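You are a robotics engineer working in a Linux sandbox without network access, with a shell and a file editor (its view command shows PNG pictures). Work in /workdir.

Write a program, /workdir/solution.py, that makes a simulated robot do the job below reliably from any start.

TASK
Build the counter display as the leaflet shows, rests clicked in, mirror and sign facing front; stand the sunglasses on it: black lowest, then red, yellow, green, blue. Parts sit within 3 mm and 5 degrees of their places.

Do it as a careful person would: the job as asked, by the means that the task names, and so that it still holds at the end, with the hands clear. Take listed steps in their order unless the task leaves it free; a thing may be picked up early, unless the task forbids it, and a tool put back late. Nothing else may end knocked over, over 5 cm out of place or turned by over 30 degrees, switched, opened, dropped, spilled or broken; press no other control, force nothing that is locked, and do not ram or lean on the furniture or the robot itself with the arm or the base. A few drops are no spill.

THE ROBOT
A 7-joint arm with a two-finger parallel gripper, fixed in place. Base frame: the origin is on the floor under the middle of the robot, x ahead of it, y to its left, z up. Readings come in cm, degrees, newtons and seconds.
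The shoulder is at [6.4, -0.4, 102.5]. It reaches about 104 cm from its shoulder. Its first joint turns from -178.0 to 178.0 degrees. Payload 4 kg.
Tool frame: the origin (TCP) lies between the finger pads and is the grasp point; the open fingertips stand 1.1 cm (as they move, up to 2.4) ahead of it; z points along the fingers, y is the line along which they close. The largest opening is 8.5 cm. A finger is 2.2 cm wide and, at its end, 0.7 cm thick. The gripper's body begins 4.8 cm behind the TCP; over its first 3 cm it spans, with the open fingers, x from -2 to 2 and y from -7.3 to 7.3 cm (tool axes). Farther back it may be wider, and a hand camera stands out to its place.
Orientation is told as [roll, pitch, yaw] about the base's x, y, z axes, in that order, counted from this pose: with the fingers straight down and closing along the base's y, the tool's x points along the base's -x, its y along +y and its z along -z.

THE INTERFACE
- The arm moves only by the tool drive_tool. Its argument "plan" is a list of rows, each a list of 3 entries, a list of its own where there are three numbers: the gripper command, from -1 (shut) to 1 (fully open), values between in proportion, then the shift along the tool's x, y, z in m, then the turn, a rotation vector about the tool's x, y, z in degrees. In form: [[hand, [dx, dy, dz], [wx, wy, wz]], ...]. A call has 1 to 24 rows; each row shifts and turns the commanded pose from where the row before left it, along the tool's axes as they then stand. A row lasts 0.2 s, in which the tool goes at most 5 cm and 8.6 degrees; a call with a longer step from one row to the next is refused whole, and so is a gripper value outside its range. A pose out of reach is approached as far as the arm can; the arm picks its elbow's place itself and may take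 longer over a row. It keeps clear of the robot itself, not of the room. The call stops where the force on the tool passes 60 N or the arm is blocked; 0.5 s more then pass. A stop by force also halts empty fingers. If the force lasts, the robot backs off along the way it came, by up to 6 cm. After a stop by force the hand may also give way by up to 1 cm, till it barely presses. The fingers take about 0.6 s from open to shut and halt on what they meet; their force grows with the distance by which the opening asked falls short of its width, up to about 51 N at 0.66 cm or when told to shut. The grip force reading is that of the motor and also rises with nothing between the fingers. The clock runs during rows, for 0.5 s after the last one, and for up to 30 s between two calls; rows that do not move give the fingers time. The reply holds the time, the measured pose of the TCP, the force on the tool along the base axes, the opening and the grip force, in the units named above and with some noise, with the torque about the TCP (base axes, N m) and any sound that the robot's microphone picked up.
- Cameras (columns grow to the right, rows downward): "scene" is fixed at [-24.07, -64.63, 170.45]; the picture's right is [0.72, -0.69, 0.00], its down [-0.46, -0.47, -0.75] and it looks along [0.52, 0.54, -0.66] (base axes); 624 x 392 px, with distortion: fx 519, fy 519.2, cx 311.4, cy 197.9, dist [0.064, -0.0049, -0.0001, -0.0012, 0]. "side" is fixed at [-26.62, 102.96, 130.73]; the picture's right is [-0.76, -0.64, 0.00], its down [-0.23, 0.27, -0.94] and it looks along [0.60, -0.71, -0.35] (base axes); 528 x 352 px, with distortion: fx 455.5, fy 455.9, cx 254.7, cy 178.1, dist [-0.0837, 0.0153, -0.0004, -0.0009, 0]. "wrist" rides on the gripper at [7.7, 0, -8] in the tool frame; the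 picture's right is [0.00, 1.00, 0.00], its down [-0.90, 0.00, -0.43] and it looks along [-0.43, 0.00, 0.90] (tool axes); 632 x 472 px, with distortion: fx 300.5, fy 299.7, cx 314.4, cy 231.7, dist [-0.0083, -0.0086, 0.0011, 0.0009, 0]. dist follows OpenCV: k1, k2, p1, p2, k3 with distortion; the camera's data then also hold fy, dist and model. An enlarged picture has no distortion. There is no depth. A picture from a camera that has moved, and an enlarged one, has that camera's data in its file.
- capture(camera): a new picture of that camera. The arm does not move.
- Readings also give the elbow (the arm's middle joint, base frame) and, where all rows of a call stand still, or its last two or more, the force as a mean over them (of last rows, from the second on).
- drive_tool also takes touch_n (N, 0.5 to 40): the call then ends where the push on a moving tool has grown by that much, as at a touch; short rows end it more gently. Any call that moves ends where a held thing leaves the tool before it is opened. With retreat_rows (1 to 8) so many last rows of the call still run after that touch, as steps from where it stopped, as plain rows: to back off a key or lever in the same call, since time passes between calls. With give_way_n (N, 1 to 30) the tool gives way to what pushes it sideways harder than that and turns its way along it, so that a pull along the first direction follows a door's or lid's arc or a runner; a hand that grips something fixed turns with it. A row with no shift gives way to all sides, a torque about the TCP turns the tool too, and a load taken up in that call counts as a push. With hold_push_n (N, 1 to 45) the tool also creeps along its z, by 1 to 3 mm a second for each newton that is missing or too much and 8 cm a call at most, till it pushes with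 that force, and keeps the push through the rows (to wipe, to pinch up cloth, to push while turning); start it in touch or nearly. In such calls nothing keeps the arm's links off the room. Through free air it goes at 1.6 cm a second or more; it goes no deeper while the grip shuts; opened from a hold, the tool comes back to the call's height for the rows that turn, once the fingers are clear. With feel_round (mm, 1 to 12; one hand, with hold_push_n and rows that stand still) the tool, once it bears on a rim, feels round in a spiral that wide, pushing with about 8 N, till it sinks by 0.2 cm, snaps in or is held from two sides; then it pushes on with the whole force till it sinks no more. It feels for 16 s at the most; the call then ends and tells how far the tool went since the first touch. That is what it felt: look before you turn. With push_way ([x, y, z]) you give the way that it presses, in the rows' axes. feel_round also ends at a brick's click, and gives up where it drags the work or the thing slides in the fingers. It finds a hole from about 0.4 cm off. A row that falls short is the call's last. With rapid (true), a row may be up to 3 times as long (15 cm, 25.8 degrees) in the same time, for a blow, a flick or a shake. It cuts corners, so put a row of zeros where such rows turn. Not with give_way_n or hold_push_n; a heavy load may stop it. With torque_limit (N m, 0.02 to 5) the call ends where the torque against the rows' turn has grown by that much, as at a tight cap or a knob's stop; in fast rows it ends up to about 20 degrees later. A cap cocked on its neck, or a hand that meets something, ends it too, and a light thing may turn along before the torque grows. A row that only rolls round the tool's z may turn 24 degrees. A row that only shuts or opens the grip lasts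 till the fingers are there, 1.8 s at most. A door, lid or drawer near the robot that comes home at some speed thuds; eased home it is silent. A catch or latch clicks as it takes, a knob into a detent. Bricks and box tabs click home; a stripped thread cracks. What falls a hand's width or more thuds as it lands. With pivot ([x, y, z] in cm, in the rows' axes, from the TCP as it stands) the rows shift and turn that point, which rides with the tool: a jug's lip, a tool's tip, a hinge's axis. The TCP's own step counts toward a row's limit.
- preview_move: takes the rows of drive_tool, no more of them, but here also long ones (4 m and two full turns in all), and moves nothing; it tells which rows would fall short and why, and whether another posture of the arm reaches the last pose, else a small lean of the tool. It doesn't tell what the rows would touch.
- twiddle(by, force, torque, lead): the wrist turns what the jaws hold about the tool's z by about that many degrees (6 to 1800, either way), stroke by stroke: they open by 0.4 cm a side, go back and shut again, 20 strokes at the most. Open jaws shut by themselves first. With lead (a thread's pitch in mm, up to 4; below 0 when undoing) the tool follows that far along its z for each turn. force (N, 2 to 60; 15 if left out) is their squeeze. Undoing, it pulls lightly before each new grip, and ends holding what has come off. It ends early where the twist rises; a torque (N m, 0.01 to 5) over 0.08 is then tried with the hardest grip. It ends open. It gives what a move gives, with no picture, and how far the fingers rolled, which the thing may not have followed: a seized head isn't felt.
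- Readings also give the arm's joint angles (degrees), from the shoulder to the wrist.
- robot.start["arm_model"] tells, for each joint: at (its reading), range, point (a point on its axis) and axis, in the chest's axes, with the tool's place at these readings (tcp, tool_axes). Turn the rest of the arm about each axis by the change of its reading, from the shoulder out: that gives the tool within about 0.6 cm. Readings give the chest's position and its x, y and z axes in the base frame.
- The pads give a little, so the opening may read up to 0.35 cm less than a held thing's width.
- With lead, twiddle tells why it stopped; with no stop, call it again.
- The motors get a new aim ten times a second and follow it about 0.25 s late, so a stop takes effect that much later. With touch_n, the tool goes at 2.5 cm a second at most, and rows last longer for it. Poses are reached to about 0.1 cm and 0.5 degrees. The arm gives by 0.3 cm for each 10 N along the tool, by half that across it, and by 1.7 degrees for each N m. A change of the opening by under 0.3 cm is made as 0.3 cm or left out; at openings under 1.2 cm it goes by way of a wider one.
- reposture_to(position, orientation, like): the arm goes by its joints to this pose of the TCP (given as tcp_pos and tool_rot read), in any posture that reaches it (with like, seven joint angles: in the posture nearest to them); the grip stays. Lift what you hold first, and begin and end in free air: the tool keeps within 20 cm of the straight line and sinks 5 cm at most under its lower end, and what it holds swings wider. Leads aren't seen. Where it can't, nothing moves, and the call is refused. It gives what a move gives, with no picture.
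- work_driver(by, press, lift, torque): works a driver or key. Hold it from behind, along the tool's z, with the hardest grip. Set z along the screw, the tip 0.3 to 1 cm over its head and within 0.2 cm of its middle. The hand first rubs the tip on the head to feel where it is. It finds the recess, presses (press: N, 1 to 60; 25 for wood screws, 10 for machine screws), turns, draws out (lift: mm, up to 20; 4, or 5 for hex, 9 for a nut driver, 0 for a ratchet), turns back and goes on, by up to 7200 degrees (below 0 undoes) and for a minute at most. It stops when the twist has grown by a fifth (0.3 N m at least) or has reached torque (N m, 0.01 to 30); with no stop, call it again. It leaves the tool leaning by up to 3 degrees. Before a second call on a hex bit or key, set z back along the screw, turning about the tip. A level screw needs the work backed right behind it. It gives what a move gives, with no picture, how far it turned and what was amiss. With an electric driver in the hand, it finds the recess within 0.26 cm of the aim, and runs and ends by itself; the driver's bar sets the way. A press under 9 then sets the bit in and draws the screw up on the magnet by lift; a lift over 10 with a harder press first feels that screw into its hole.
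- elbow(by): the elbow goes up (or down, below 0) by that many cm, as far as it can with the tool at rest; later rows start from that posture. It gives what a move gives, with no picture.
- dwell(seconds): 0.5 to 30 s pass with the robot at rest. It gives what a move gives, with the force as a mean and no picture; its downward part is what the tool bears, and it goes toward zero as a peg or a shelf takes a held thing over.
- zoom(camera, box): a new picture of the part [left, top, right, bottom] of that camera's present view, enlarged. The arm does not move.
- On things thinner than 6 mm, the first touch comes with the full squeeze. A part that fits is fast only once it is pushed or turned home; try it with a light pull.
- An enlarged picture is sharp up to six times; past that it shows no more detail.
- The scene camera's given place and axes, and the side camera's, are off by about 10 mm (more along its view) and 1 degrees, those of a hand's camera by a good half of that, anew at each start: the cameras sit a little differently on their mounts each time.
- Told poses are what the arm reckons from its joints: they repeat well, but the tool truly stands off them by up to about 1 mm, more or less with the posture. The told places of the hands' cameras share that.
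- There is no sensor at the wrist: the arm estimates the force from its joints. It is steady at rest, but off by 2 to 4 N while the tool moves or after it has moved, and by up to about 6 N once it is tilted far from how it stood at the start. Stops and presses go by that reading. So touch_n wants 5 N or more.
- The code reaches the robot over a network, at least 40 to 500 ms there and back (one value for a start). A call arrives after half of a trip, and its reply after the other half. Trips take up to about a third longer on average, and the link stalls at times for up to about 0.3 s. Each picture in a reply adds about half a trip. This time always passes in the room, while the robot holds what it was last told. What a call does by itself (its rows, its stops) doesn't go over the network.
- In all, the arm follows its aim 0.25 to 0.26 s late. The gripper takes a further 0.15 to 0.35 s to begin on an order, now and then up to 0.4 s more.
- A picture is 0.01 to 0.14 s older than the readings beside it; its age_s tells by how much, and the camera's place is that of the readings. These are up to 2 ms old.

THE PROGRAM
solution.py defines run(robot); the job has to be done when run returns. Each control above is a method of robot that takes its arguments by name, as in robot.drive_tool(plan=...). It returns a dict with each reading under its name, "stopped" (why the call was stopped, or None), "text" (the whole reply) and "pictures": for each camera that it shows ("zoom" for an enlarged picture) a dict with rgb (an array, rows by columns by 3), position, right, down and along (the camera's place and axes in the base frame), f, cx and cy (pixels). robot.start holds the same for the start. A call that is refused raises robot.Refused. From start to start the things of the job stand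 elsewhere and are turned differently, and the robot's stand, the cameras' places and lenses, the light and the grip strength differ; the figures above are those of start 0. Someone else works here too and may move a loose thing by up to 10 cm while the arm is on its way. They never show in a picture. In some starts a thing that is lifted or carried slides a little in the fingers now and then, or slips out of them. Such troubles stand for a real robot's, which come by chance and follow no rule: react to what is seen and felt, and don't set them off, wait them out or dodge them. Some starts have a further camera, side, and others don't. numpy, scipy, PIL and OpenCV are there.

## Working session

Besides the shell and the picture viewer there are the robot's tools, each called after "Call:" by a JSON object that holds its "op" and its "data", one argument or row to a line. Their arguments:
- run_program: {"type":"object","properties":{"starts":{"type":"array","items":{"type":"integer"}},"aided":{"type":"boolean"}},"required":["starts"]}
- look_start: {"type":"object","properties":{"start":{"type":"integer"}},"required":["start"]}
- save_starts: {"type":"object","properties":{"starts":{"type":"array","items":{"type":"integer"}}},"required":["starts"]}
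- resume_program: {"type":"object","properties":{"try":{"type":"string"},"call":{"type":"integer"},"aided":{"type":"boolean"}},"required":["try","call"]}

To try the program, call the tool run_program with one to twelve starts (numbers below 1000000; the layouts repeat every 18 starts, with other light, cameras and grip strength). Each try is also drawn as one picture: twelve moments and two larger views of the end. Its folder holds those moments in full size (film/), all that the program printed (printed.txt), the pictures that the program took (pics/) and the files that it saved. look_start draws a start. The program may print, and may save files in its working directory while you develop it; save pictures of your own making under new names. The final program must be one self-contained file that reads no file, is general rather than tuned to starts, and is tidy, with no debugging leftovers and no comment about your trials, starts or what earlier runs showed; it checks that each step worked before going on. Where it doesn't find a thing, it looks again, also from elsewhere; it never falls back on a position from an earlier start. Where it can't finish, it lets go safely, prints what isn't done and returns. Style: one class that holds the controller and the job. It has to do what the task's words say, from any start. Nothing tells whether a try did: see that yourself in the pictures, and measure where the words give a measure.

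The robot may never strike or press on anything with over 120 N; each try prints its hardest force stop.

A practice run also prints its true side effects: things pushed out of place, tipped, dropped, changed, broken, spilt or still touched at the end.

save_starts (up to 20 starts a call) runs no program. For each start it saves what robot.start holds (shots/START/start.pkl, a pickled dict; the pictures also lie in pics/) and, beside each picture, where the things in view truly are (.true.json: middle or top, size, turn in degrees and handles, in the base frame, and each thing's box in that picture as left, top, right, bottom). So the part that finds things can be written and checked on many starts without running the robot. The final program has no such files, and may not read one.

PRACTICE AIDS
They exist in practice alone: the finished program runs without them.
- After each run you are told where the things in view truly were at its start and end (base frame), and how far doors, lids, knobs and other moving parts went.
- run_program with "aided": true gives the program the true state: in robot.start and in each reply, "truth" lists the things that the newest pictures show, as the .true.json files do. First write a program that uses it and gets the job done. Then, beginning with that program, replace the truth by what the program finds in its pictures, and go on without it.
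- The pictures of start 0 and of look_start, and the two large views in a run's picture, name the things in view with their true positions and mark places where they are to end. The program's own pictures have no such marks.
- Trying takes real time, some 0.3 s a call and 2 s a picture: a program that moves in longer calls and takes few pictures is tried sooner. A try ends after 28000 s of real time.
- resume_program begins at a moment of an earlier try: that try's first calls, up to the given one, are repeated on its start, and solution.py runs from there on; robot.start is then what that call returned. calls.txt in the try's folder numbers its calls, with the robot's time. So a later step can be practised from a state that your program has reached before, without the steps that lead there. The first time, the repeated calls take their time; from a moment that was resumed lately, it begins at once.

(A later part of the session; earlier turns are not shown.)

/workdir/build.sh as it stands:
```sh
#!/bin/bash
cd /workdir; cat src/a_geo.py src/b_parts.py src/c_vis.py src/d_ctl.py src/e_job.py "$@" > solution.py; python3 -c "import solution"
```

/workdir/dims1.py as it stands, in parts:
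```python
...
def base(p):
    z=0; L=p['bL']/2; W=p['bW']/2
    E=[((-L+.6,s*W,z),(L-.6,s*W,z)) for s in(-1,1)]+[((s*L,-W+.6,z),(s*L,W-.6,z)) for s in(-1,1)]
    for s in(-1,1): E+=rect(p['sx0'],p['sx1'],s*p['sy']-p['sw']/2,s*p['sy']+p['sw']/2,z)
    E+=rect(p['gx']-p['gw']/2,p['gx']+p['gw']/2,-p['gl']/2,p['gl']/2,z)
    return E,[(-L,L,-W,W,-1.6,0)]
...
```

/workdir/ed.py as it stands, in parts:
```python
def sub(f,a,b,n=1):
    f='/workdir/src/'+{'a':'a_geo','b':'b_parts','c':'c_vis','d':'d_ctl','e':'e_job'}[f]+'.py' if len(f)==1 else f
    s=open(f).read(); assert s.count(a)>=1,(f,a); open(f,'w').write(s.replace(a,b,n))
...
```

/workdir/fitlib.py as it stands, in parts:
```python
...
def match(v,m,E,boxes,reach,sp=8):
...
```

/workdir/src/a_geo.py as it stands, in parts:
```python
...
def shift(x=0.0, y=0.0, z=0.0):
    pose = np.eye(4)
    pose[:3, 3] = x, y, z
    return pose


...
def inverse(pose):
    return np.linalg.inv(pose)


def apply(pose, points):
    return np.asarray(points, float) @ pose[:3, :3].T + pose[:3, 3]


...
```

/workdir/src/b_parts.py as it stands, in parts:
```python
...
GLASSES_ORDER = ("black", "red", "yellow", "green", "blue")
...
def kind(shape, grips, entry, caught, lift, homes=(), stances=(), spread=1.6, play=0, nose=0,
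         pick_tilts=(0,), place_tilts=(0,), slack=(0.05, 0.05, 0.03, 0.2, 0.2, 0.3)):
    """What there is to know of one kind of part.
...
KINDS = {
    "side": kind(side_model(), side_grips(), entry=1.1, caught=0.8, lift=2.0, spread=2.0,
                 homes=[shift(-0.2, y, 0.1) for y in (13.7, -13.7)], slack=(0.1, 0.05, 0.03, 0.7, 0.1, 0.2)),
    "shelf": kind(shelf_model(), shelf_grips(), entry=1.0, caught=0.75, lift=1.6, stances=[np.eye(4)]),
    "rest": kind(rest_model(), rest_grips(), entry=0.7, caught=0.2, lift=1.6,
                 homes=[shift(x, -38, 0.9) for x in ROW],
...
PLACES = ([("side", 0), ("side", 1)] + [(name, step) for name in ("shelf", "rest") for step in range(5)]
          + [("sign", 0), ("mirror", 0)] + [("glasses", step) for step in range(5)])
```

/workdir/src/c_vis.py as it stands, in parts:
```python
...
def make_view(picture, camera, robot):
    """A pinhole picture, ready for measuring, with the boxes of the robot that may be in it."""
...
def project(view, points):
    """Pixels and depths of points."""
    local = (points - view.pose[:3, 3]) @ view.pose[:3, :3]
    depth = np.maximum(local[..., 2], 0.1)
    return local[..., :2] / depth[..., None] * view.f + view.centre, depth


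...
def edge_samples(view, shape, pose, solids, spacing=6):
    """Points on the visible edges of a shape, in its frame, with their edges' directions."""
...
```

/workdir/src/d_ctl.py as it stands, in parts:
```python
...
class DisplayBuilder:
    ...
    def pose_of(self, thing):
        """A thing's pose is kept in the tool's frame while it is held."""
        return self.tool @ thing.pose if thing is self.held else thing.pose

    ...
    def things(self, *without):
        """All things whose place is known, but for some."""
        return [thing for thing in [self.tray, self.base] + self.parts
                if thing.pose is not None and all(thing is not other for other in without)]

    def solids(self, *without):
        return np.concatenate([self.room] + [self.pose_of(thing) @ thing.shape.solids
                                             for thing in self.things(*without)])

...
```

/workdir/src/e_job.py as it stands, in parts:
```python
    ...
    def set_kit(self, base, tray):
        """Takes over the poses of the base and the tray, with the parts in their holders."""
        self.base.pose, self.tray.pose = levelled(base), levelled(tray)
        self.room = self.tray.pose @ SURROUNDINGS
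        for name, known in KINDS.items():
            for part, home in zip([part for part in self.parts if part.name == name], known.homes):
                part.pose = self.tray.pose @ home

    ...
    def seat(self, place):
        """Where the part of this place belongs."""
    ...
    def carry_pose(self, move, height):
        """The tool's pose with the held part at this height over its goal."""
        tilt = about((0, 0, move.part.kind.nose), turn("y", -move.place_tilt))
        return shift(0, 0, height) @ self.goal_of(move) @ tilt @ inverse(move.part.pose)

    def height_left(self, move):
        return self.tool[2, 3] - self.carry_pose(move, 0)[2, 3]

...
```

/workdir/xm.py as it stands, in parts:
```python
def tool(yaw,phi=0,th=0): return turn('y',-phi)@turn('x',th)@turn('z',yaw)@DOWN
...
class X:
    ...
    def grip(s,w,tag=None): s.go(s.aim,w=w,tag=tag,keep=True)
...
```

```bash
cd /workdir && cat > devhook.py <<'E'


import pickle, time, traceback
np.set_printoptions(precision=2,suppress=True,linewidth=170)
def P6(T): return '[%.2f %.2f %.2f | %.1f %.1f %.1f]'%(*T[:3,3],*Rotation.from_matrix(T[:3,:3]).as_euler('xyz',degrees=True))
LOG=open('log.txt','w')
def log(*a): print(*a,file=LOG,flush=True)
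_fit=fit; LAST=[]
def fit(*a,**k):
    r=_fit(*a,**k); LAST.append(r); del LAST[:-9]; return r
class Spy:
    def __init__(s,robot): s.r=robot; s.truth=robot.start.get('truth') or []; s.n=0
    def __getattr__(s,k):
        f=getattr(s.r,k)
        if k in('start','Refused'): return f
        def g(**a):
            s.n+=1; r=f(**a)
            if k=='zoom' and a['camera']=='wrist': s.truth=r.get('truth') or []
            return r
        return g
class Dev(DisplayBuilder):
    n=0; notes=[]
    def __init__(s,robot): super().__init__(Spy(robot))
    def rel(s,T): return P6(inverse(s.tray.pose)@T)
    def note(s,*a): Dev.notes.append(' '.join(map(str,a))+' t%.0f'%s.last['t'])
    def tr(s,p):
        if p.pose is None: return ''
        e=p.shape.edges.reshape(-1,3); c=apply(s.pose_of(p),(e.min(0)+e.max(0))/2)
        T=[t for t in s.robot.truth if p.name in t['name'] and (p.colour or '') in t['name']]
        if not T: return ''
        t=min(T,key=lambda t:np.linalg.norm(t['centre']-c))
        if p.name=='rest' and np.linalg.norm(t['centre']-c)>2: return ''
        return 'TRUE%s y%.0f t%d'%((t['centre']-c).round(2),t['yaw'],t['tilt'])
    def state(s): return dict(tray=s.tray.pose,base=s.base.pose,room=s.room,opening=s.opening,tool=s.tool,width=s.width,cams={c.name:(c.mount,c.wood) for c in [s.wrist,*s.cameras.values()]},
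        parts=[(p.name,p.colour,None if p.pose is None else s.pose_of(p),p.place,p is s.held) for p in s.parts],clicked=[p.clicked for p in s.parts])
    def look(s,*a,**k):
        v=super().look(*a,**k); w=v.camera is s.wrist; Dev.n+=w
        pickle.dump(dict(rgb=v.rgb,told=v.told,f=v.f,centre=v.centre,robot=v.robot,name=v.camera.name,truth=s.robot.truth,call=s.robot.n,**s.state()),open('v%03d%s.pkl'%(Dev.n,'' if w else v.camera.name),'wb'))
        if w: log('   v%d t%.0f c%d'%(Dev.n,s.last['t'],s.robot.n),'q',s.joints.round().astype(int),'w',s.width)
        return v
    def read(s,r):
        super().read(r); s.last=r
        if (r.get('stopped') and 'as was asked' not in r['stopped']) or s.fell_short or 'heard' in r.get('text',''): log('   ! t%.1f'%r['t'],r['tcp_pos'],r['force'],'w',r['width'],[l[:75] for l in r['text'].split('\n') if l.startswith(('stopp','out','heard','fel'))])
        if 'left the tool' in (r.get('stopped') or '') and getattr(s,'held',None): s.note('SLIP',s.held.name)
        if 'thud' in r.get('text',''): s.note('thud')
    def set_up_camera(s,c):
        r=super().set_up_camera(c); log('camera',c.name,r,'%.2f %d'%(LAST[-1].support,LAST[-1].count),P6(c.mount),c.wood); return r
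    def steadied(s,v,play,*a):
        p=v.pose; r=super().steadied(v,play,*a)
        if play[0]<.5: log('   far',v.camera.name,'%.2f %d'%(r.support,r.count),(inverse(p)@v.pose)[:3,3])
        return r
    def survey(s):
        r=super().survey(); log('tray',P6(s.tray.pose),'base',s.rel(s.base.pose),'mount',P6(s.wrist.mount),'wood',s.wrist.wood,r); return r
    def take_stock(s,views):
        super().take_stock(views)
        for p in s.parts:
            if p.place is None: log('  stock',p.name,p.colour or '',None if p.pose is None else s.rel(p.pose))
    def choose(s,place):
        t=time.time(); m=super().choose(place); pickle.dump(dict(call=s.robot.n,**s.state()),open('s_%.0f.pkl'%s.last['t'],'wb'))
        if m: log('MOVE t%.0f c%d'%(s.last['t'],s.robot.n),*place,'from',s.rel(m.part.pose),'grip',m.grip.width,m.grip.contact,'dir',m.grip.pose[:3,2],'cam',m.grip.pose[:3,0].round(),'tilts',m.pick_tilt,m.place_tilt,'cost %.1f'%m.cost,'' if m.place else 'stage '+s.rel(m.stage))
        else: log('NO MOVE',place); s.note('nomove',*place)
        return m
    def recognise(s,views,part,pose,reach=.5):
        r=super().recognise(views,part,pose,reach)
        F=sorted(LAST[-1-(part.name=='shelf'):],key=lambda f:-f.support)
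        if len(views)<4: log('   seen',r,*['%.2f'%f.support for f in F],F[0].count,P6(inverse(pose)@F[0].pose),s.tr(part))
        return r
    def pick(s,m):
        r=super().pick(m); log('   picked',r,'w',s.width,'F',s.force)
        if not r: s.note('nopick',m.part.name)
        return r
    def track_held(s,v):
        a=s.held.pose; r=super().track_held(v); log('   held',r,'%.2f %.2f %d'%(LAST[-2].support,LAST[-1].support,LAST[-1].count),P6(inverse(a)@s.held.pose),'slid',P6(inverse(s.tool@a)@LAST[-1].pose),s.tr(s.held)); return r
    def track_display(s,v,hosts,without):
        a=s.base.pose; r=super().track_display(v,hosts,without); f=LAST[-1-len(hosts)*r]
        log('   disp',r,'%.2f %d'%(f.support,f.count),P6(inverse(a)@s.base.pose),*[s.tr(h) for h in hosts]); return r
    def lower(s,m,*a):
        f=super().lower(m,*a); log('   lowered left %.2f'%s.height_left(m),'F',s.force-f,'lat',(s.tool-s.carry_pose(m,0))[:2,3])
        if s.height_left(m)>m.part.kind.caught: s.note('retry',m.part.name)
        return f
    def press(s,free,limit):
        z=s.tool[2,3]; r=super().press(free,limit); log('   press',r,'F',s.force-free,'dz %.2f'%(s.tool[2,3]-z))
        if not r: s.note('noclick')
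        return r
    def seated(s,place,views):
        LAST.clear(); r=super().seated(place,views); seat=s.seat(place); F=LAST[:-1] if r else LAST
        log('   seated',r,*['%.2f %d %s'%(f.support,f.count,P6(inverse(seat)@f.pose)) for f in F],s.tr(s.built[place]) if place in s.built else '')
        if not r: s.note('unseated',*place)
        return r
DisplayBuilder=Dev; _run=run
def run(robot):
    t=time.time()
    try: _run(robot)
    except Exception: log(traceback.format_exc()); print(traceback.format_exc()[-300:])
    print('notes',Dev.notes[:14],'real %.0f'%(time.time()-t))
E
cat > dv.py <<'E'
"""dev helpers"""
import pickle,sys,json,glob
exec(''.join(open('/workdir/src/'+f).read() for f in ('a_geo.py','b_parts.py','c_vis.py','d_ctl.py','e_job.py')))
np.set_printoptions(precision=2,suppress=True,linewidth=170)
MODELS={k:v.shape for k,v in KINDS.items()}
MID=[(50.1,7.5),(55,12.5),(50,2.5),(60,17.5),(50,12.5),(60,12.5),(60,22.5),(45,17.5),(60,7.5),(60,12.5),(55,12.5),(50,2.5),(50,2.5),(65,7.5),(50,12.5),(55,12.5),(60,12.5),(60,17.5)]
def P6(T): return '[%.2f %.2f %.2f | %.1f %.1f %.1f]'%(*T[:3,3],*Rotation.from_matrix(T[:3,:3]).as_euler('xyz',degrees=True))
def sheet(ims,cols,scale=1,out='/workdir/v/a.png'):
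    ims=[cv2.resize(i,(int(632*scale),int(472*scale)),interpolation=cv2.INTER_AREA) for i in ims]
    ims+=[ims[0]*0]*(-len(ims)%cols)
    cv2.imwrite(out,np.vstack([np.hstack(ims[i:i+cols]) for i in range(0,len(ims),cols)]))
def rdir(run): return glob.glob('/workdir/runs/%s'%run.replace('/','_start'))[0]
def restore(s,d):
    s.tray.pose,s.base.pose,s.room,s.opening=d['tray'],d['base'],d['room'],d['opening']
    for c in [s.wrist,*s.cameras.values()]:
        if c.name in d['cams']: c.mount,c.wood=d['cams'][c.name]
    s.built={}; s.held=None
    for p,(n,c,pose,place,h),k in zip(s.parts,d['parts'],d['clicked']):
        p.pose,p.place,p.clicked=pose,place,k
        if place: s.built[place]=p
        if h: s.held=p; p.pose=inverse(d['tool'])@pose
    return s
def builder(run,d):
    n=int(run.split('/')[1]); f=f'/workdir/shots/{n}/start.pkl'
    s=DisplayBuilder(Record(start=pickle.load(open(f if glob.glob(f) else '/workdir/shots/0/start.pkl','rb')))); s.tool=s.aim=d['tool']; s.width=d['width']
    return restore(s,d)
def load(run,n,name=''):
    d=pickle.load(open(rdir(run)+'/v%03d%s.pkl'%(n,name),'rb')); m,w=d['cams'][d['name']]
    t=d['told']; p=dict(rgb=d['rgb'],position=t[:3,3],right=t[:3,0],down=t[:3,1],along=t[:3,2],f=d['f'],cx=d['centre'][0],cy=d['centre'][1])
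    v=make_view(p,Record(mount=m,wood=w,name=d['name']),d['robot']); v.d=d; return v
def state(run,t): return builder(run,pickle.load(open(rdir(run)+'/s_%d.pkl'%t,'rb')))
def draw(v,s,things=None,im=None,col=(255,0,255)):
    im=v.rgb[:,:,::-1].copy() if im is None else im
    for t in things or s.things(s.tray):
        P,_=edge_samples(v,t.shape,s.pose_of(t),s.solids(),4)
        for q in project(v,apply(s.pose_of(t),P))[0]: cv2.circle(im,tuple(int(round(a*16)) for a in q),9,col,-1,cv2.LINE_AA,4)
    return im
def show(items,cols=3,scale=.75,over=False):
    ims=[]
    for run,n,name in items:
        v=load(run,n,name); im=draw(v,builder(run,v.d)) if over else v.rgb[:,:,::-1].copy()
        cv2.putText(im,'%s %d%s'%(run,n,name),(5,22),0,.7,(0,255,0),2); ims.append(im)
    sheet(ims,cols,scale)
def nominal(n):
    s=DisplayBuilder(Record(start=pickle.load(open(f'/workdir/shots/{n}/start.pkl','rb'))))
    K=shift(MID[n][0]+.25,MID[n][1],74.92); s.set_kit(K,K)
    for p,i in zip([p for p in s.parts if p.name=='glasses'],(3,0,4,1,2)): p.pose=K@p.kind.homes[i]
    for i,p in enumerate(p for p in s.parts if p.name=='shelf'): p.pose=K@shift(-15.5+6*i,28,0)
    return s
E
cat > sh.py <<'E'
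# sh.py 018/3 5 6scene 018/4 7 [o]
import re
exec(open('/workdir/dv.py').read())
items=[]
for a in sys.argv[1:]:
    if '/' in a: run=a
    elif a!='o': m=re.match(r'(\d+)(\w*)',a); items.append((run,int(m[1]),m[2]))
c=min(len(items),3) if len(items)!=4 else 2
show(items,c,.75 if c==3 else .9,'o' in sys.argv)
E
cat > pl.py <<'E'
import time
exec(open('/workdir/dv.py').read())
def desc(m):
    g=m.grip; d=g.pose[:3,2]; l=np.degrees(np.arctan2(d[0]+d[1],-d[2]))
    return '%s y%.0f l%.0f c%s t%d/%d $%.0f%s'%(m.part.name[:2],g.contact[1],l,'+-'[int(g.pose[0,0]+g.pose[1,0]<0)],m.pick_tilt,m.place_tilt,m.cost,'' if m.place else '>stage w%.1f'%g.width)
def go(s):
    out=[]
    for place in PLACES:
        if place in s.built: continue
        for _ in range(4):
            m=s.choose(place)
            if not m: out.append('NONE %s'%(place,)); p=[p for p in s.parts if p.name==place[0] and p.place is None and p.colour in(None,GLASSES_ORDER[place[1]])][0]; break
            out.append(desc(m)); p=m.part
            if m.place: break
            p.pose=m.stage
        p.pose=s.seat(place); p.place=place; s.built[place]=p
    return out
if __name__=='__main__':
  for n in map(int,sys.argv[1:]):
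    t=time.time(); print(n,' | '.join(go(nominal(n))),'%.1fs'%(time.time()-t))
E
cat > t3.py <<'E'
import time
exec(open('/workdir/dv.py').read())
ims=[]
for n in range(18):
    s=nominal(n); st=s.robot.start; out=[]
    def zoom(camera,box):
        p=dict(st['pictures'][camera]); K=np.array([[p['f'],0,p['cx']],[0,p['fy'],p['cy']],[0,0,1]]); z=p['rgb'].shape[1]/(box[2]-box[0])
        K2=np.array([[p['f']*z,0,(p['cx']-box[0])*z],[0,p['f']*z,(p['cy']-box[1])*z],[0,0,1]])
        p.update(rgb=cv2.undistort(p['rgb'],K,np.array(p['dist'],float),None,K2),f=K2[0,0],cx=K2[0,2],cy=K2[1,2]); return {'pictures':{'zoom':p}}
    s.robot.zoom=zoom
    _st=s.steadied
    def st2(v,*a): r=_st(v,*a); s.r=r; s.v=v; return r
    s.steadied=st2
    for c in s.cameras.values():
        t=time.time(); ok=s.set_up_camera(c); out.append('%s %s %.2f %d %s %.1fs'%(c.name,ok,s.r.support,s.r.count,P6(c.mount),time.time()-t))
        if c.name=='scene' and n in(1,3,6,8,13,15): ims.append(draw(s.v,s,s.things()))
    print(n,*out)
sheet(ims,3,.8)
E
python3 t3.py
```

```text
0 scene True 0.59 1710 [0.06 0.73 0.58 | -0.3 0.4 -0.8] 1.4s side True 0.46 1238 [0.34 0.63 0.81 | -0.0 0.3 -0.2] 1.1s
1 scene True 0.59 1535 [-1.26 -0.03 -1.08 | -1.0 0.8 -0.6] 1.3s side True 0.51 1321 [0.33 -0.34 -0.55 | -0.2 0.7 0.2] 1.0s
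2 scene True 0.60 1634 [-1.41 1.25 -1.74 | 1.2 0.4 -0.5] 1.2s side True 0.50 1240 [-0.37 -0.21 1.19 | -0.3 0.0 0.3] 0.9s
3 scene True 0.58 1374 [-1.07 -0.17 0.47 | 0.3 0.1 0.3] 1.0s side True 0.47 1121 [-0.46 0.16 -0.77 | 0.2 0.5 -0.6] 1.0s
4 scene True 0.58 1556 [-0.65 0.14 0.38 | -0.0 0.4 -0.4] 1.3s side True 0.55 1565 [0.30 -0.50 -0.72 | 0.2 -0.2 0.2] 1.1s
5 scene True 0.57 1704 [0.75 0.20 -1.35 | 0.3 1.2 0.4] 1.3s side True 0.55 1470 [0.81 -0.12 -0.02 | -0.0 -0.3 -0.1] 1.1s
6 scene True 0.55 1391 [-0.23 -0.37 1.04 | -1.1 -0.2 0.5] 1.2s side True 0.59 1334 [-0.15 0.29 -0.04 | -0.2 -0.4 -0.1] 1.2s
7 scene True 0.55 1539 [-0.23 0.04 -0.88 | 0.7 0.7 -0.7] 1.3s side True 0.37 1121 [-1.20 -0.17 0.99 | -0.3 0.5 -0.6] 1.1s
8 scene True 0.53 2100 [-0.77 1.84 -0.41 | -0.1 -0.9 0.8] 1.3s side True 0.46 1170 [-0.29 0.62 0.10 | 0.1 0.3 0.2] 0.9s
9 scene True 0.52 1705 [0.28 -0.51 -2.02 | -0.6 0.2 0.4] 1.1s side True 0.47 979 [-0.25 0.66 1.36 | -0.7 -0.8 -0.3] 0.9s
10 scene True 0.53 1315 [-1.14 -0.46 0.09 | 0.8 0.1 0.8] 1.1s side True 0.49 1407 [0.28 -0.24 -0.12 | 0.3 -0.1 -0.0] 1.0s
11 scene True 0.60 1785 [0.20 0.39 0.80 | 0.6 0.7 0.6] 1.2s side True 0.49 1557 [-0.23 0.20 0.76 | -0.6 0.3 -0.3] 1.0s
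12 scene True 0.62 1498 [-0.74 -0.97 1.23 | 0.0 0.2 -0.0] 1.1s side True 0.54 1113 [-0.08 0.04 0.64 | -0.5 0.1 -0.7] 1.0s
13 scene True 0.52 1651 [0.10 0.36 -0.52 | 0.0 -0.8 1.2] 1.2s side True 0.48 1500 [-0.33 -0.28 0.75 | -0.2 0.1 -0.5] 1.1s
14 scene True 0.62 1503 [-0.54 -1.31 0.57 | -0.6 1.0 -0.3] 1.7s side True 0.50 964 [-0.04 0.27 -0.00 | -0.4 0.4 0.1] 1.1s
15 scene True 0.59 1531 [0.23 0.11 -3.99 | 0.5 0.2 -0.5] 1.3s side True 0.51 778 [-0.04 -0.21 -0.11 | -0.1 0.3 0.2] 0.9s
16 scene True 0.58 1883 [-0.34 0.22 -1.43 | 0.4 0.7 -1.1] 1.5s side True 0.44 1088 [-1.11 -0.30 -0.23 | 0.4 0.1 0.2] 1.0s
17 scene True 0.58 1616 [0.03 -0.16 -0.00 | 1.0 -0.5 1.1] 1.3s side True 0.57 1168 [-0.12 -0.55 -0.22 | -0.1 0.7 0.4] 1.1s
```

View /workdir/v/a.png

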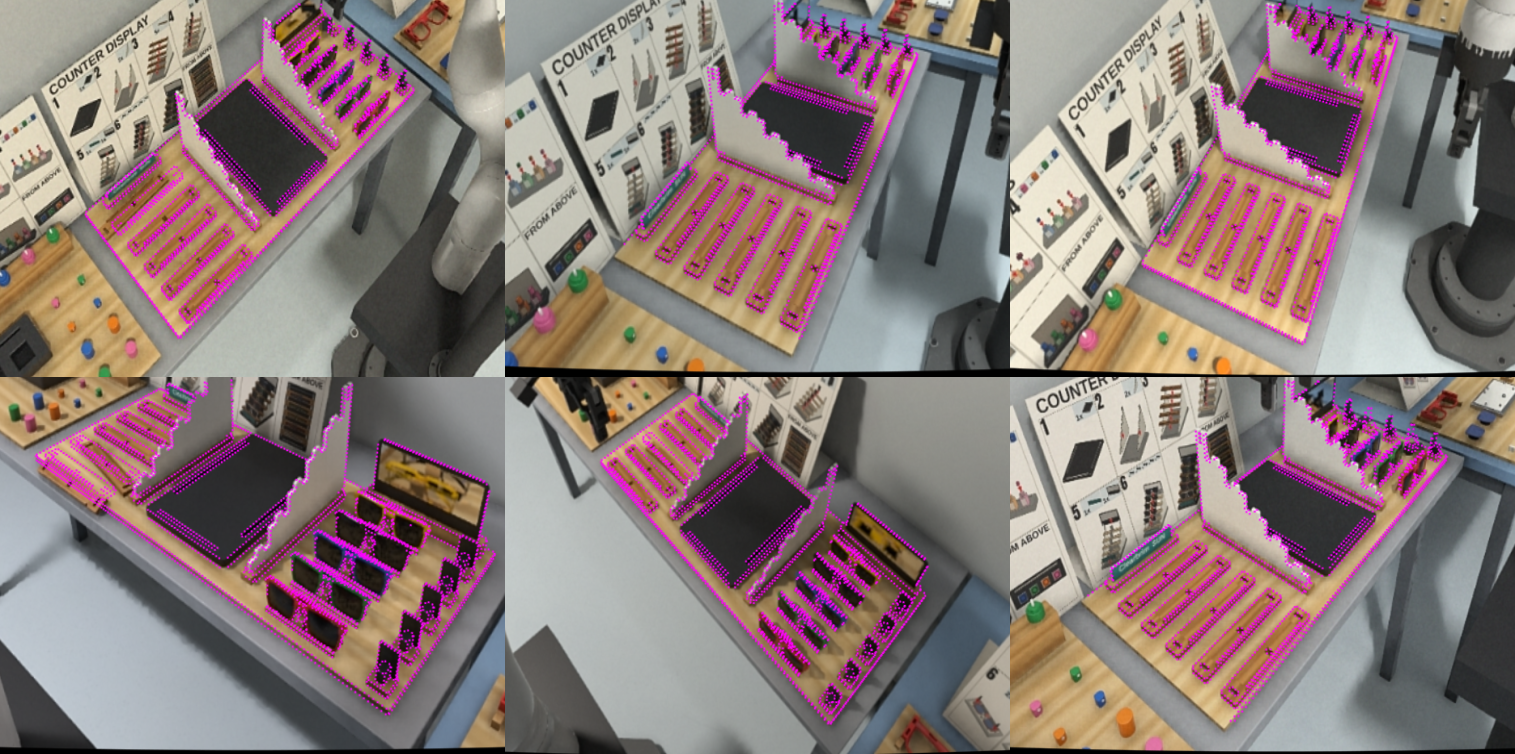

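```bash
cd /workdir && wc -l src/*.py && cat src/a_geo.py src/b_parts.py
```

```text
  174 src/a_geo.py
  219 src/b_parts.py
  314 src/c_vis.py
  273 src/d_ctl.py
  546 src/e_job.py
 1526 total
"""Builds the counter display and stands the sunglasses on it.

Lengths are in cm, angles in degrees, poses are 4x4 matrices. The frame of every part has x
toward the back of the display, y to the left and z up when the part is in its place.
"""
import itertools
from types import SimpleNamespace as Record

import cv2
import numpy as np
from scipy.optimize import linprog
from scipy.spatial.transform import Rotation

# ---------------------------------------------------------------------------- geometry


def shift(x=0.0, y=0.0, z=0.0):
    pose = np.eye(4)
    pose[:3, 3] = x, y, z
    return pose


def spin(vector):
    """The pose that turns by a rotation vector given in radians."""
    pose = np.eye(4)
    pose[:3, :3] = cv2.Rodrigues(np.array(vector, float))[0]
    return pose


def turn(axis, degrees):
    return spin(np.eye(3)["xyz".index(axis)] * np.radians(degrees))


def about(point, motion):
    """The motion, carried out about a point instead of the origin."""
    return shift(*point) @ motion @ shift(*-np.array(point, float))


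def inverse(pose):
    return np.linalg.inv(pose)


def apply(pose, points):
    return np.asarray(points, float) @ pose[:3, :3].T + pose[:3, 3]


def rotation_vector(pose):
    return Rotation.from_matrix(pose[:3, :3]).as_rotvec()


def levelled(pose):
    return shift(*pose[:3, 3]) @ turn("z", np.degrees(np.arctan2(pose[1, 0], pose[0, 0])))


def difference(a, b):
    """Distance and angle between two poses."""
    angle = np.degrees(np.linalg.norm(rotation_vector(inverse(a) @ b)))
    return np.linalg.norm(a[:3, 3] - b[:3, 3]), angle


def boxes(*spans):
    """Boxes from (x0, x1, y0, y1, z0, z1), each as the matrix that maps the unit cube onto it."""
    result = np.tile(np.eye(4), (len(spans), 1, 1))
    for box, span in zip(result, spans):
        low, high = np.array(span[0::2], float), np.array(span[1::2], float)
        box[:3, :3] = np.diag(np.abs(high - low) / 2)
        box[:3, 3] = (high + low) / 2
    return result


def grown(solids, margin):
    result = solids.copy()
    result[:, :3, :3] *= 1 + margin / np.linalg.norm(solids[:, :3, :3], axis=1, keepdims=True)
    return result


def clearance(bodies, obstacles, limit=2.0):
    """For each set of boxes in bodies, its gap to the obstacles (negative inside), up to limit."""
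    gaps = np.full(len(bodies), limit)
    centre, extent = bodies[..., :3, 3], np.abs(bodies[..., :3, :3]).sum(-1)
    middle, size = obstacles[:, :3, 3], np.abs(obstacles[:, :3, :3]).sum(-1)
    low, high = (centre - extent).min((0, 1)) - limit, (centre + extent).max((0, 1)) + limit
    near = ((middle + size > low) & (middle - size < high)).all(1)
    obstacles, middle, size = obstacles[near], middle[near], size[near]
    apart = np.abs(centre[:, :, None] - middle) - extent[:, :, None] - size
    body, piece, other = np.nonzero((apart < limit).all(-1))
    if len(body):
        a, b = bodies[body, piece, :3].swapaxes(1, 2), obstacles[other, :3].swapaxes(1, 2)
        crossed = np.cross(a[:, :3, None], b[:, None, :3]).reshape(-1, 9, 3)
        axes = np.concatenate([a[:, :3], b[:, :3], crossed], 1)
        axes /= np.maximum(np.linalg.norm(axes, axis=2, keepdims=True), 1e-9)
        spans = np.abs(axes @ np.concatenate([a[:, :3], b[:, :3]], 1).swapaxes(1, 2)).sum(2)
        gap = np.abs((axes * (a[:, 3] - b[:, 3])[:, None]).sum(2)) - spans
        np.minimum.at(gaps, body, np.where(spans > 1e-3, gap, -np.inf).max(1))
    return gaps


def first_hit(starts, ends, solids, skin=0.03):
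    """For straight lines, the share of each that lies before the first of the solid boxes."""
    half = np.linalg.norm(solids[:, :3, :3], axis=1)
    axes = solids[:, :3, :3] / half[:, None]
    origin = (np.atleast_2d(starts) - solids[:, None, :3, 3]) @ axes
    ray = (ends - starts) @ axes
    ray[np.abs(ray) < 1e-9] = 1e-9
    half = np.maximum(half - skin, 1e-3)[:, None]
    first, second = (-half - origin) / ray, (half - origin) / ray
    enter, leave = np.minimum(first, second).max(2), np.maximum(first, second).min(2)
    return np.where((enter < leave) & (leave > 0), enter, np.inf).min(0, initial=np.inf)


def hidden(eye, points, solids, skin=0.03):
    return first_hit(eye, points, solids, skin) < 1


def beam(start, end, radius):
    """A box that joins two points."""
    way = end - start
    frame = shift(*start)
    frame[:3, :3] = Rotation.align_vectors([way], [(0, 0, 1)])[0].as_matrix()
    return frame @ boxes((-radius, radius, -radius, radius, -radius, np.linalg.norm(way) + radius))


# ---------------------------------------------------------------------------- the hand

DOWN = np.diag([-1.0, 1.0, -1.0, 1.0])


def tip_ahead(width):
    """How far the fingertips stand ahead of the TCP at this opening."""
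    return np.sqrt(5.75 ** 2 - (width / 2 - 0.57) ** 2) - 3.32


def hand_boxes(width):
    """The hand at this opening, in the tool frame. The first four boxes are the fingers."""
    def link(start, end, radius, half_x):
        way = end - start
        length = np.linalg.norm(way)
        return (shift(0, *start) @ turn("x", np.degrees(np.arctan2(way[1], way[0])))
                @ boxes((-half_x, half_x, -radius / 2, length + radius / 2, -radius, radius)))

    inner, tip = width / 2, tip_ahead(width)
    pivot = np.array([inner + 0.75, tip - 4.45])
    outer = pivot + (1.8, -0.65)
    swing = 0.8 * (1 - width / 8.5) - 0.13
    knuckle = np.array([3.06 + 3.18 * np.cos(swing), -8.37 + 3.18 * np.sin(swing)])
    finger = boxes((-1.1, 1.1, inner, inner + 0.7, tip - 3.75, tip),
                   (-1.1, 1.1, inner + 0.7, inner + 1.3, tip - 4.4, tip - 0.65))
    links = np.concatenate([link(pivot + (0.2, 0.7), outer, 0.55, 1.4),
                            link(outer, knuckle, 0.55, 1.2),
                            link(knuckle, np.array([3.06, -8.37]), 0.65, 1.2),
                            link(pivot, np.array([1.32, -7.77]), 0.55, 1.95)])
    body = boxes((-2, 2, -4.2, 4.2, -10.2, -4.8), (-3.75, 3.75, -3.75, 3.75, -14, -8.3),
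                 (-5.4, -3.1, -1.5, 1.5, -12.2, -8.3), (3, 7.6, -4.8, 4.8, -16.4, -14.1),
                 (-4.6, 4.6, -4.6, 4.6, -36, -14), (3.7, 9.7, -1.4, 1.4, -11.7, -8.3))
    other = turn("z", 180)
    return np.concatenate([finger, other @ finger, links, other @ links, body])


def attitude(pose):
    """Splits a tool orientation into its lean from the vertical and its turn about it."""
    axis = np.cross([0, 0, -1], pose[:3, 2])
    angle = np.arccos(np.clip(-pose[2, 2], -1, 1))
    lean = axis * angle / max(np.linalg.norm(axis), 1e-9)
    upright = spin(-lean) @ pose @ DOWN
    return lean, np.degrees(np.arctan2(upright[1, 0], upright[0, 0]))


def glide(start, end, shares, extra_turn=0):
    """Poses on the way between two poses; extra_turn adds whole turns about the vertical."""
    (lean, heading), (new_lean, new_heading) = attitude(start), attitude(end)
    swing = (new_heading - heading + 180) % 360 - 180 + 360 * extra_turn
    return [shift(*(start[:3, 3] + (end[:3, 3] - start[:3, 3]) * share))
            @ spin(lean + (new_lean - lean) * share) @ turn("z", heading + swing * share) @ DOWN
            for share in shares]


# ---------------------------------------------------------------------------- the kit

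STEP_RUN, STEP_RISE = 4.8, 2.8
BASE_HEIGHT = 1.6
GLASSES_ORDER = ("black", "red", "yellow", "green", "blue")

# Ranges of brightness, redness and yellowness (see tones), counted from those of the tray.
TINTS = {"wood": [(-1.3, 0.7, -0.06, 0.12, -0.13, 0.35)],
         "teak": [(-1.3, 0.5, 0.04, 0.3, -0.2, 0.5)],
         "white": [(-0.8, 1.5, -0.1, 0.1, -0.55, -0.12)],
         "white and teal": [(-1.5, 1.5, -2, 0.1, -0.7, -0.12)],
         "black": [(-4, -0.15, -0.14, 0.12, -0.55, -0.15), (-4, -1.15, -0.14, 0.12, -0.55, 0.05)],
         "red": [(-2, 1, 0.3, 4, -0.7, 0.3)], "yellow": [(-1.5, 1, -1.5, -0.1, 0.45, 4)],
         "green": [(-2, 1, -4, -0.25, -0.35, 0.42)], "blue": [(-2, 1, -0.6, 0.25, -4, -0.52)]}


def chain(points):
    points = np.array(points, float)
    return np.stack([points[:-1], points[1:]], 1)


def rectangle(x0, x1, y0, y1, z):
    return chain([(x0, y0, z), (x1, y0, z), (x1, y1, z), (x0, y1, z), (x0, y0, z)])


def box_edges(x0, x1, y0, y1, z0, z1):
    uprights = [((x, y, z0), (x, y, z1)) for x in (x0, x1) for y in (y0, y1)]
    return np.concatenate([rectangle(x0, x1, y0, y1, z0), rectangle(x0, x1, y0, y1, z1), uprights])


def plate_edges(outline, axis, half):
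    """The edges of a plate with this outline, whose thickness runs along the given axis."""
    faces = [np.insert(np.array(outline, float), axis, depth, axis=1) for depth in (-half, half)]
    return np.concatenate([chain(face) for face in faces] + [np.stack(faces, 1)])


def mirrored(outline):
    """A closed outline from its half at positive y."""
    return outline + [(-y, z) for y, z in outline[::-1]] + outline[:1]


def model(tint, solids, edges):
    return Record(solids=boxes(*solids), edges=np.concatenate(edges), tint=TINTS[tint])


def base_model():
    rim = [np.array([((-13.9, y, z), (13.9, y, z)), ((x, -8.9, z), (x, 8.9, z))])
           for x, y in ((-14.5, -9.5), (14.5, 9.5)) for z in (0, -BASE_HEIGHT)]
    slots = [rectangle(-8.66, 11.66, y - 0.44, y + 0.44, 0) for y in (-8.2, 8.2)]
    slots.append(rectangle(-13.69, -13.11, -7.18, 7.18, 0))
    return model("black", [(-14.5, 14.5, -9.5, 9.5, -BASE_HEIGHT, 0)], rim + slots)


def side_model():
    outline, solids = [(-9.4, 0), (-9.4, 1.1), (-13, 1.1)], [(-9.4, 10.6, -0.3, 0.3, 0, 1.2)]
    for step in range(5):
        x, z = -13 + STEP_RUN * step, 2.7 + STEP_RISE * step
        outline += [(x, z), (x + 1.6, z), (x + 1.6, z + 0.85), (x + 1.72, z + 0.97),
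                    (x + 3.08, z + 0.97), (x + 3.2, z + 0.85), (x + 3.2, z), (x + STEP_RUN, z)]
        solids += [(x, 13, -0.3, 0.3, 1.1, z), (x + 1.6, x + 3.2, -0.3, 0.3, z - 0.1, z + 0.85)]
    outline += [(11, 18.6), (11.82, 18.6), (11.82, 16.2), (12.18, 16.2), (12.18, 18.6),
                (13, 18.6), (13, 1.1), (10.6, 1.1), (10.6, 0), (-9.4, 0)]
    solids.append((11, 13, -0.3, 0.3, 1.1, 18.6))
    return model("white", solids, [plate_edges(outline, 1, 0.3)])


def shelf_model():
    board, lip = (-1.5, 1.5, -9.5, 9.5, 0, 0.9), (-1.5, -1.24, -7, 7, 0.9, 1.5)
    holes = [rectangle(-0.83, 0.83, y - 0.35, y + 0.35, 0.9) for y in (-8.2, 8.2)]
    holes.append(rectangle(-0.6, 0.4, -0.45, 0.45, 0.9))
    return model("teak", [board, lip], [box_edges(*board), rectangle(*lip[:4], 1.5)] + holes)


def rest_model():
    pieces = [(0.7, 1, -1.4, 1.4, 0, 4.2), (-1, 0.7, -0.6, 0.6, 0, 1.9),
              (-0.48, 0.48, -0.4, 0.4, -0.7, 0)]
    rounding = np.tile((0.018, -0.018), 3)
    return model("black", pieces, [box_edges(*piece + rounding) for piece in pieces])


def sign_model():
    plate = (-0.15, 0.15, -7, 7, 0, 3.4)
    return model("white and teal", [plate], [box_edges(*plate)])


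def mirror_model():
    outline = mirrored([(7.82, 0), (7.82, 1), (8.58, 1), (8.58, 0), (9.5, 0), (9.5, 10.2),
                        (9.27, 10.77), (8.7, 11)])
    return model("black", [(-0.15, 0.15, -9.5, 9.5, 0, 11)], [plate_edges(outline, 0, 0.15)])


def glasses_model():
    outline = np.array(mirrored([
        (0, 3.5), (0.62, 3.35), (0.9, 2.2), (1.33, 0.85), (1.85, 0.26), (2.7, 0.03), (4.2, 0),
        (5.45, 0.2), (6.0, 0.62), (6.3, 1.55), (6.45, 3.45), (6.8, 3.45), (6.8, 4.25),
        (6.4, 4.25), (6.1, 4.6), (5.1, 4.8), (3.3, 4.82), (1.5, 4.77), (0.9, 4.6), (0.65, 4.2),
        (0, 4.2)]))
    frame = plate_edges(outline, 0, 0.2)
    frame[..., 0] += 0.0135 * frame[..., 1] ** 2 - 0.35
    lenses = [(-0.5, -0.15, 1.1 * s, 3.8 * s, 0.2, 4.7) for s in (-1, 1)]
    lenses += [(-0.2, 0.15, 3.8 * s, 6.1 * s, 0.4, 4.6) for s in (-1, 1)]
    temples = [plate_edges([(x, y), (x + 0.22, y), (tip + 0.22, -0.37 * y), (tip, -0.37 * y), (x, y)], 2, 0.32)
               + (0, 0, 3.88) for x, y, tip in ((0.5, 6.7, 0.42), (0.58, -6.7, 0.76))]
    return model("black", lenses + [(0.52, 0.9, -6.6, 6.6, 3.58, 4.18)], [frame] + temples)


def tray_model():
    """The tray that the kit comes on, with its holders; the origin is under the base."""
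    holders = [(-13.2, 12, y - 1.1, y + 1.1, 0, 1.15) for y in (-13.7, 13.7)]
    holders += [(13.4, 15.6, 20, 36, 0, 1.0), (13.4, 15.6, -39, -18, 0, 2.2)]
    sockets = []
    for x in range(-15, 10, 6):
        holders += [(x - 1.4, x + 1.4, -39.5, -36.5, 0, 0.9),
                    (x + 1.03, x + 1.3, -26.6, -23.8, 0, 4.2),
                    (x - 0.7, x + 1.03, -25.75, -24.65, 0, 1.8),
                    (x - 1.0, x - 0.75, -31.2, -19.2, 0, 0.6)]
        sockets.append(rectangle(x - 0.55, x + 0.55, -38.48, -37.52, 0.9))
    pieces = holders + [(-17.5, 16.5, -40.4, 40.4, -0.9, 0)]
    return model("wood", pieces, [box_edges(*piece) for piece in pieces] + sockets)


def moved(shape, pose):
    """The shape as seen from a frame in which it has this pose."""
    return Record(solids=pose @ shape.solids, edges=apply(pose, shape.edges), tint=shape.tint)


BASE_SEAT = shift(0, 0, BASE_HEIGHT)
BASE, TRAY = moved(base_model(), BASE_SEAT), tray_model()

# The table, the leaflet that leans behind the tray, and the neighbouring work, in the tray's frame.
SURROUNDINGS = np.concatenate([
    boxes((-21, 40, -50, 50, -10, -0.9), (-25, 40, 45, 120, -10, 12), (-40, 40, -120, -52, -10, 30)),
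    shift(17.1) @ turn("y", 14.6) @ boxes((0, 3, -5, 90, -1, 30))])


def grips(closing, width, point, depth, leans, cost=0.0):
    """Grips that close along an axis of the part. The fingers lean about that axis, and end at
    some depth past the point."""
    frames = [(lean, shift(*point) @ turn(closing, lean) @ turn("z", heading) @ DOWN)
              for lean in leans for heading in ((0, 180) if closing == "y" else (90, 270))]
    return [Record(width=width, cost=cost + abs(lean) / 12, contact=apply(frame, (0, 0, depth / 2)),
                   pose=frame @ shift(0, 0, depth - tip_ahead(width))) for lean, frame in frames]


def watched(choices, ends):
    """Makes those grips dearer in which the hand's camera sees neither of the part's ends."""
    for grip in choices:
        x, _, z = apply(inverse(grip.pose), ends).T
        bearing = np.degrees(np.arctan2(7.7 - x, z + 8))
        grip.cost += 0 if ((bearing > -8) & (bearing < 29)).any() else 4
    return choices


def side_grips():
    return [grip for grip in grips("y", 0.6, (3.8, 0, 11.1), 3, (0, -10, -20)) if grip.pose[0, 0] < 0]


def shelf_grips():
    return watched([grip for y in (0, -2.5, 2.5, -5, 5) for lean in range(-40, 41, 10)
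                    for grip in grips("x", 3, (0, y, 0.22 + 1.1 * abs(np.sin(np.radians(lean)))), 0,
                                      [lean], abs(y) / 3)], [(0, -8.2, 0.9), (0, 8.2, 0.9)])


def rest_grips():
    block = [grip for lean, z in ((0, 0.85), (-10, 0.95), (-20, 1.08), (-32, 1.25), (-45, 1.25),
                                  (-58, 1.0), (-72, 0.95), (-90, 0.95))
             for grip in grips("y", 1.2, (0.38 - 1.1 * np.cos(np.radians(lean)), 0, z), 0, [lean])]
    edges = grips("y", 2.8, (0.85, 0, 2.3), 0.9, (0, -20, 20, 35, 45, 55, 70, 90), 3)
    faces = grips("x", 0.3, (0.85, 0, 3.4), 0.6, (0, -30, 30, -45, 45, -60, 60, -90, 90), 5)
    return block + edges + faces


def plate_grips(half, height, places):
    return watched([grip for y in places
                    for grip in grips("x", 0.3, (0, y, height), 1.5, range(-48, 49, 12), abs(y) / 4)],
                   [(0, -half, height), (0, half, height)])


def glasses_grips():
    return [grip for y in (-3.6, 3.6) for grip in grips("x", 1.3, (0.25, y, 4.8), 2.1, (0, -10, 10))]


def kind(shape, grips, entry, caught, lift, homes=(), stances=(), spread=1.6, play=0, nose=0,
         pick_tilts=(0,), place_tilts=(0,), slack=(0.05, 0.05, 0.03, 0.2, 0.2, 0.3)):
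    """What there is to know of one kind of part.

    entry, caught: the heights over its seat at which it meets the seat, and is safely in it.
    lift: how far it is drawn up from where it was taken; spread: how much wider the fingers open.
    homes: its places in the tray's holders; stances: the ways it can lie on a flat top.
    play: how far it tilts in its holder; nose: the height of the point that enters its seat first.
    pick_tilts, place_tilts: the tilts toward the robot at which it may be taken and set in.
    slack: how far it can move in its seat.
    """
    return Record(**locals())


ROW = range(-15, 10, 6)
KINDS = {
    "side": kind(side_model(), side_grips(), entry=1.1, caught=0.8, lift=2.0, spread=2.0,
                 homes=[shift(-0.2, y, 0.1) for y in (13.7, -13.7)], slack=(0.1, 0.05, 0.03, 0.7, 0.1, 0.2)),
    "shelf": kind(shelf_model(), shelf_grips(), entry=1.0, caught=0.75, lift=1.6, stances=[np.eye(4)]),
    "rest": kind(rest_model(), rest_grips(), entry=0.7, caught=0.2, lift=1.6,
                 homes=[shift(x, -38, 0.9) for x in ROW],
                 stances=[shift(-1.8, 0, 1) @ turn("y", 90), shift(1.8, 0, 1) @ turn("y", -90)]),
    "sign": kind(sign_model(), plate_grips(7, 3.4, (0, -2.5, 2.5, -5, 5)), entry=1.1, caught=0.85, lift=1.8,
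                 homes=[shift(14.5, 28, 0.1)], spread=2.0, play=3, pick_tilts=(0, 3, 6, 9, 12),
                 slack=(0.05, 0.15, 0.03, 0.2, 2, 0.3)),
    "mirror": kind(mirror_model(), plate_grips(9.5, 11, (0, -3, 3, -5.5, 5.5, -7.8, 7.8)), entry=3.4,
                   caught=0.6, lift=2.8, homes=[shift(14.5, -28.5, 0.1)], spread=2.0, play=2, nose=1,
                   pick_tilts=(0, 2, 4), place_tilts=(0, 2, 4, 7, 10, 13, 16, 19), slack=(0.05, 0.1, 0.03, 0.2, 1, 0.3)),
    "glasses": kind(glasses_model(), glasses_grips(), entry=1.9, caught=0.4, lift=2.6, play=6,
                    homes=[shift(x - 0.3, -25.2, 0) @ turn("y", 4) for x in ROW], pick_tilts=(2, 6),
                    place_tilts=(3, 9, 15, 19, 22, 25, 28), slack=(0.15, 0.3, 0.05, 0.5, 3, 1.5))}

# The places to fill, in the leaflet's order.
PLACES = ([("side", 0), ("side", 1)] + [(name, step) for name in ("shelf", "rest") for step in range(5)]
          + [("sign", 0), ("mirror", 0)] + [("glasses", step) for step in range(5)])
```

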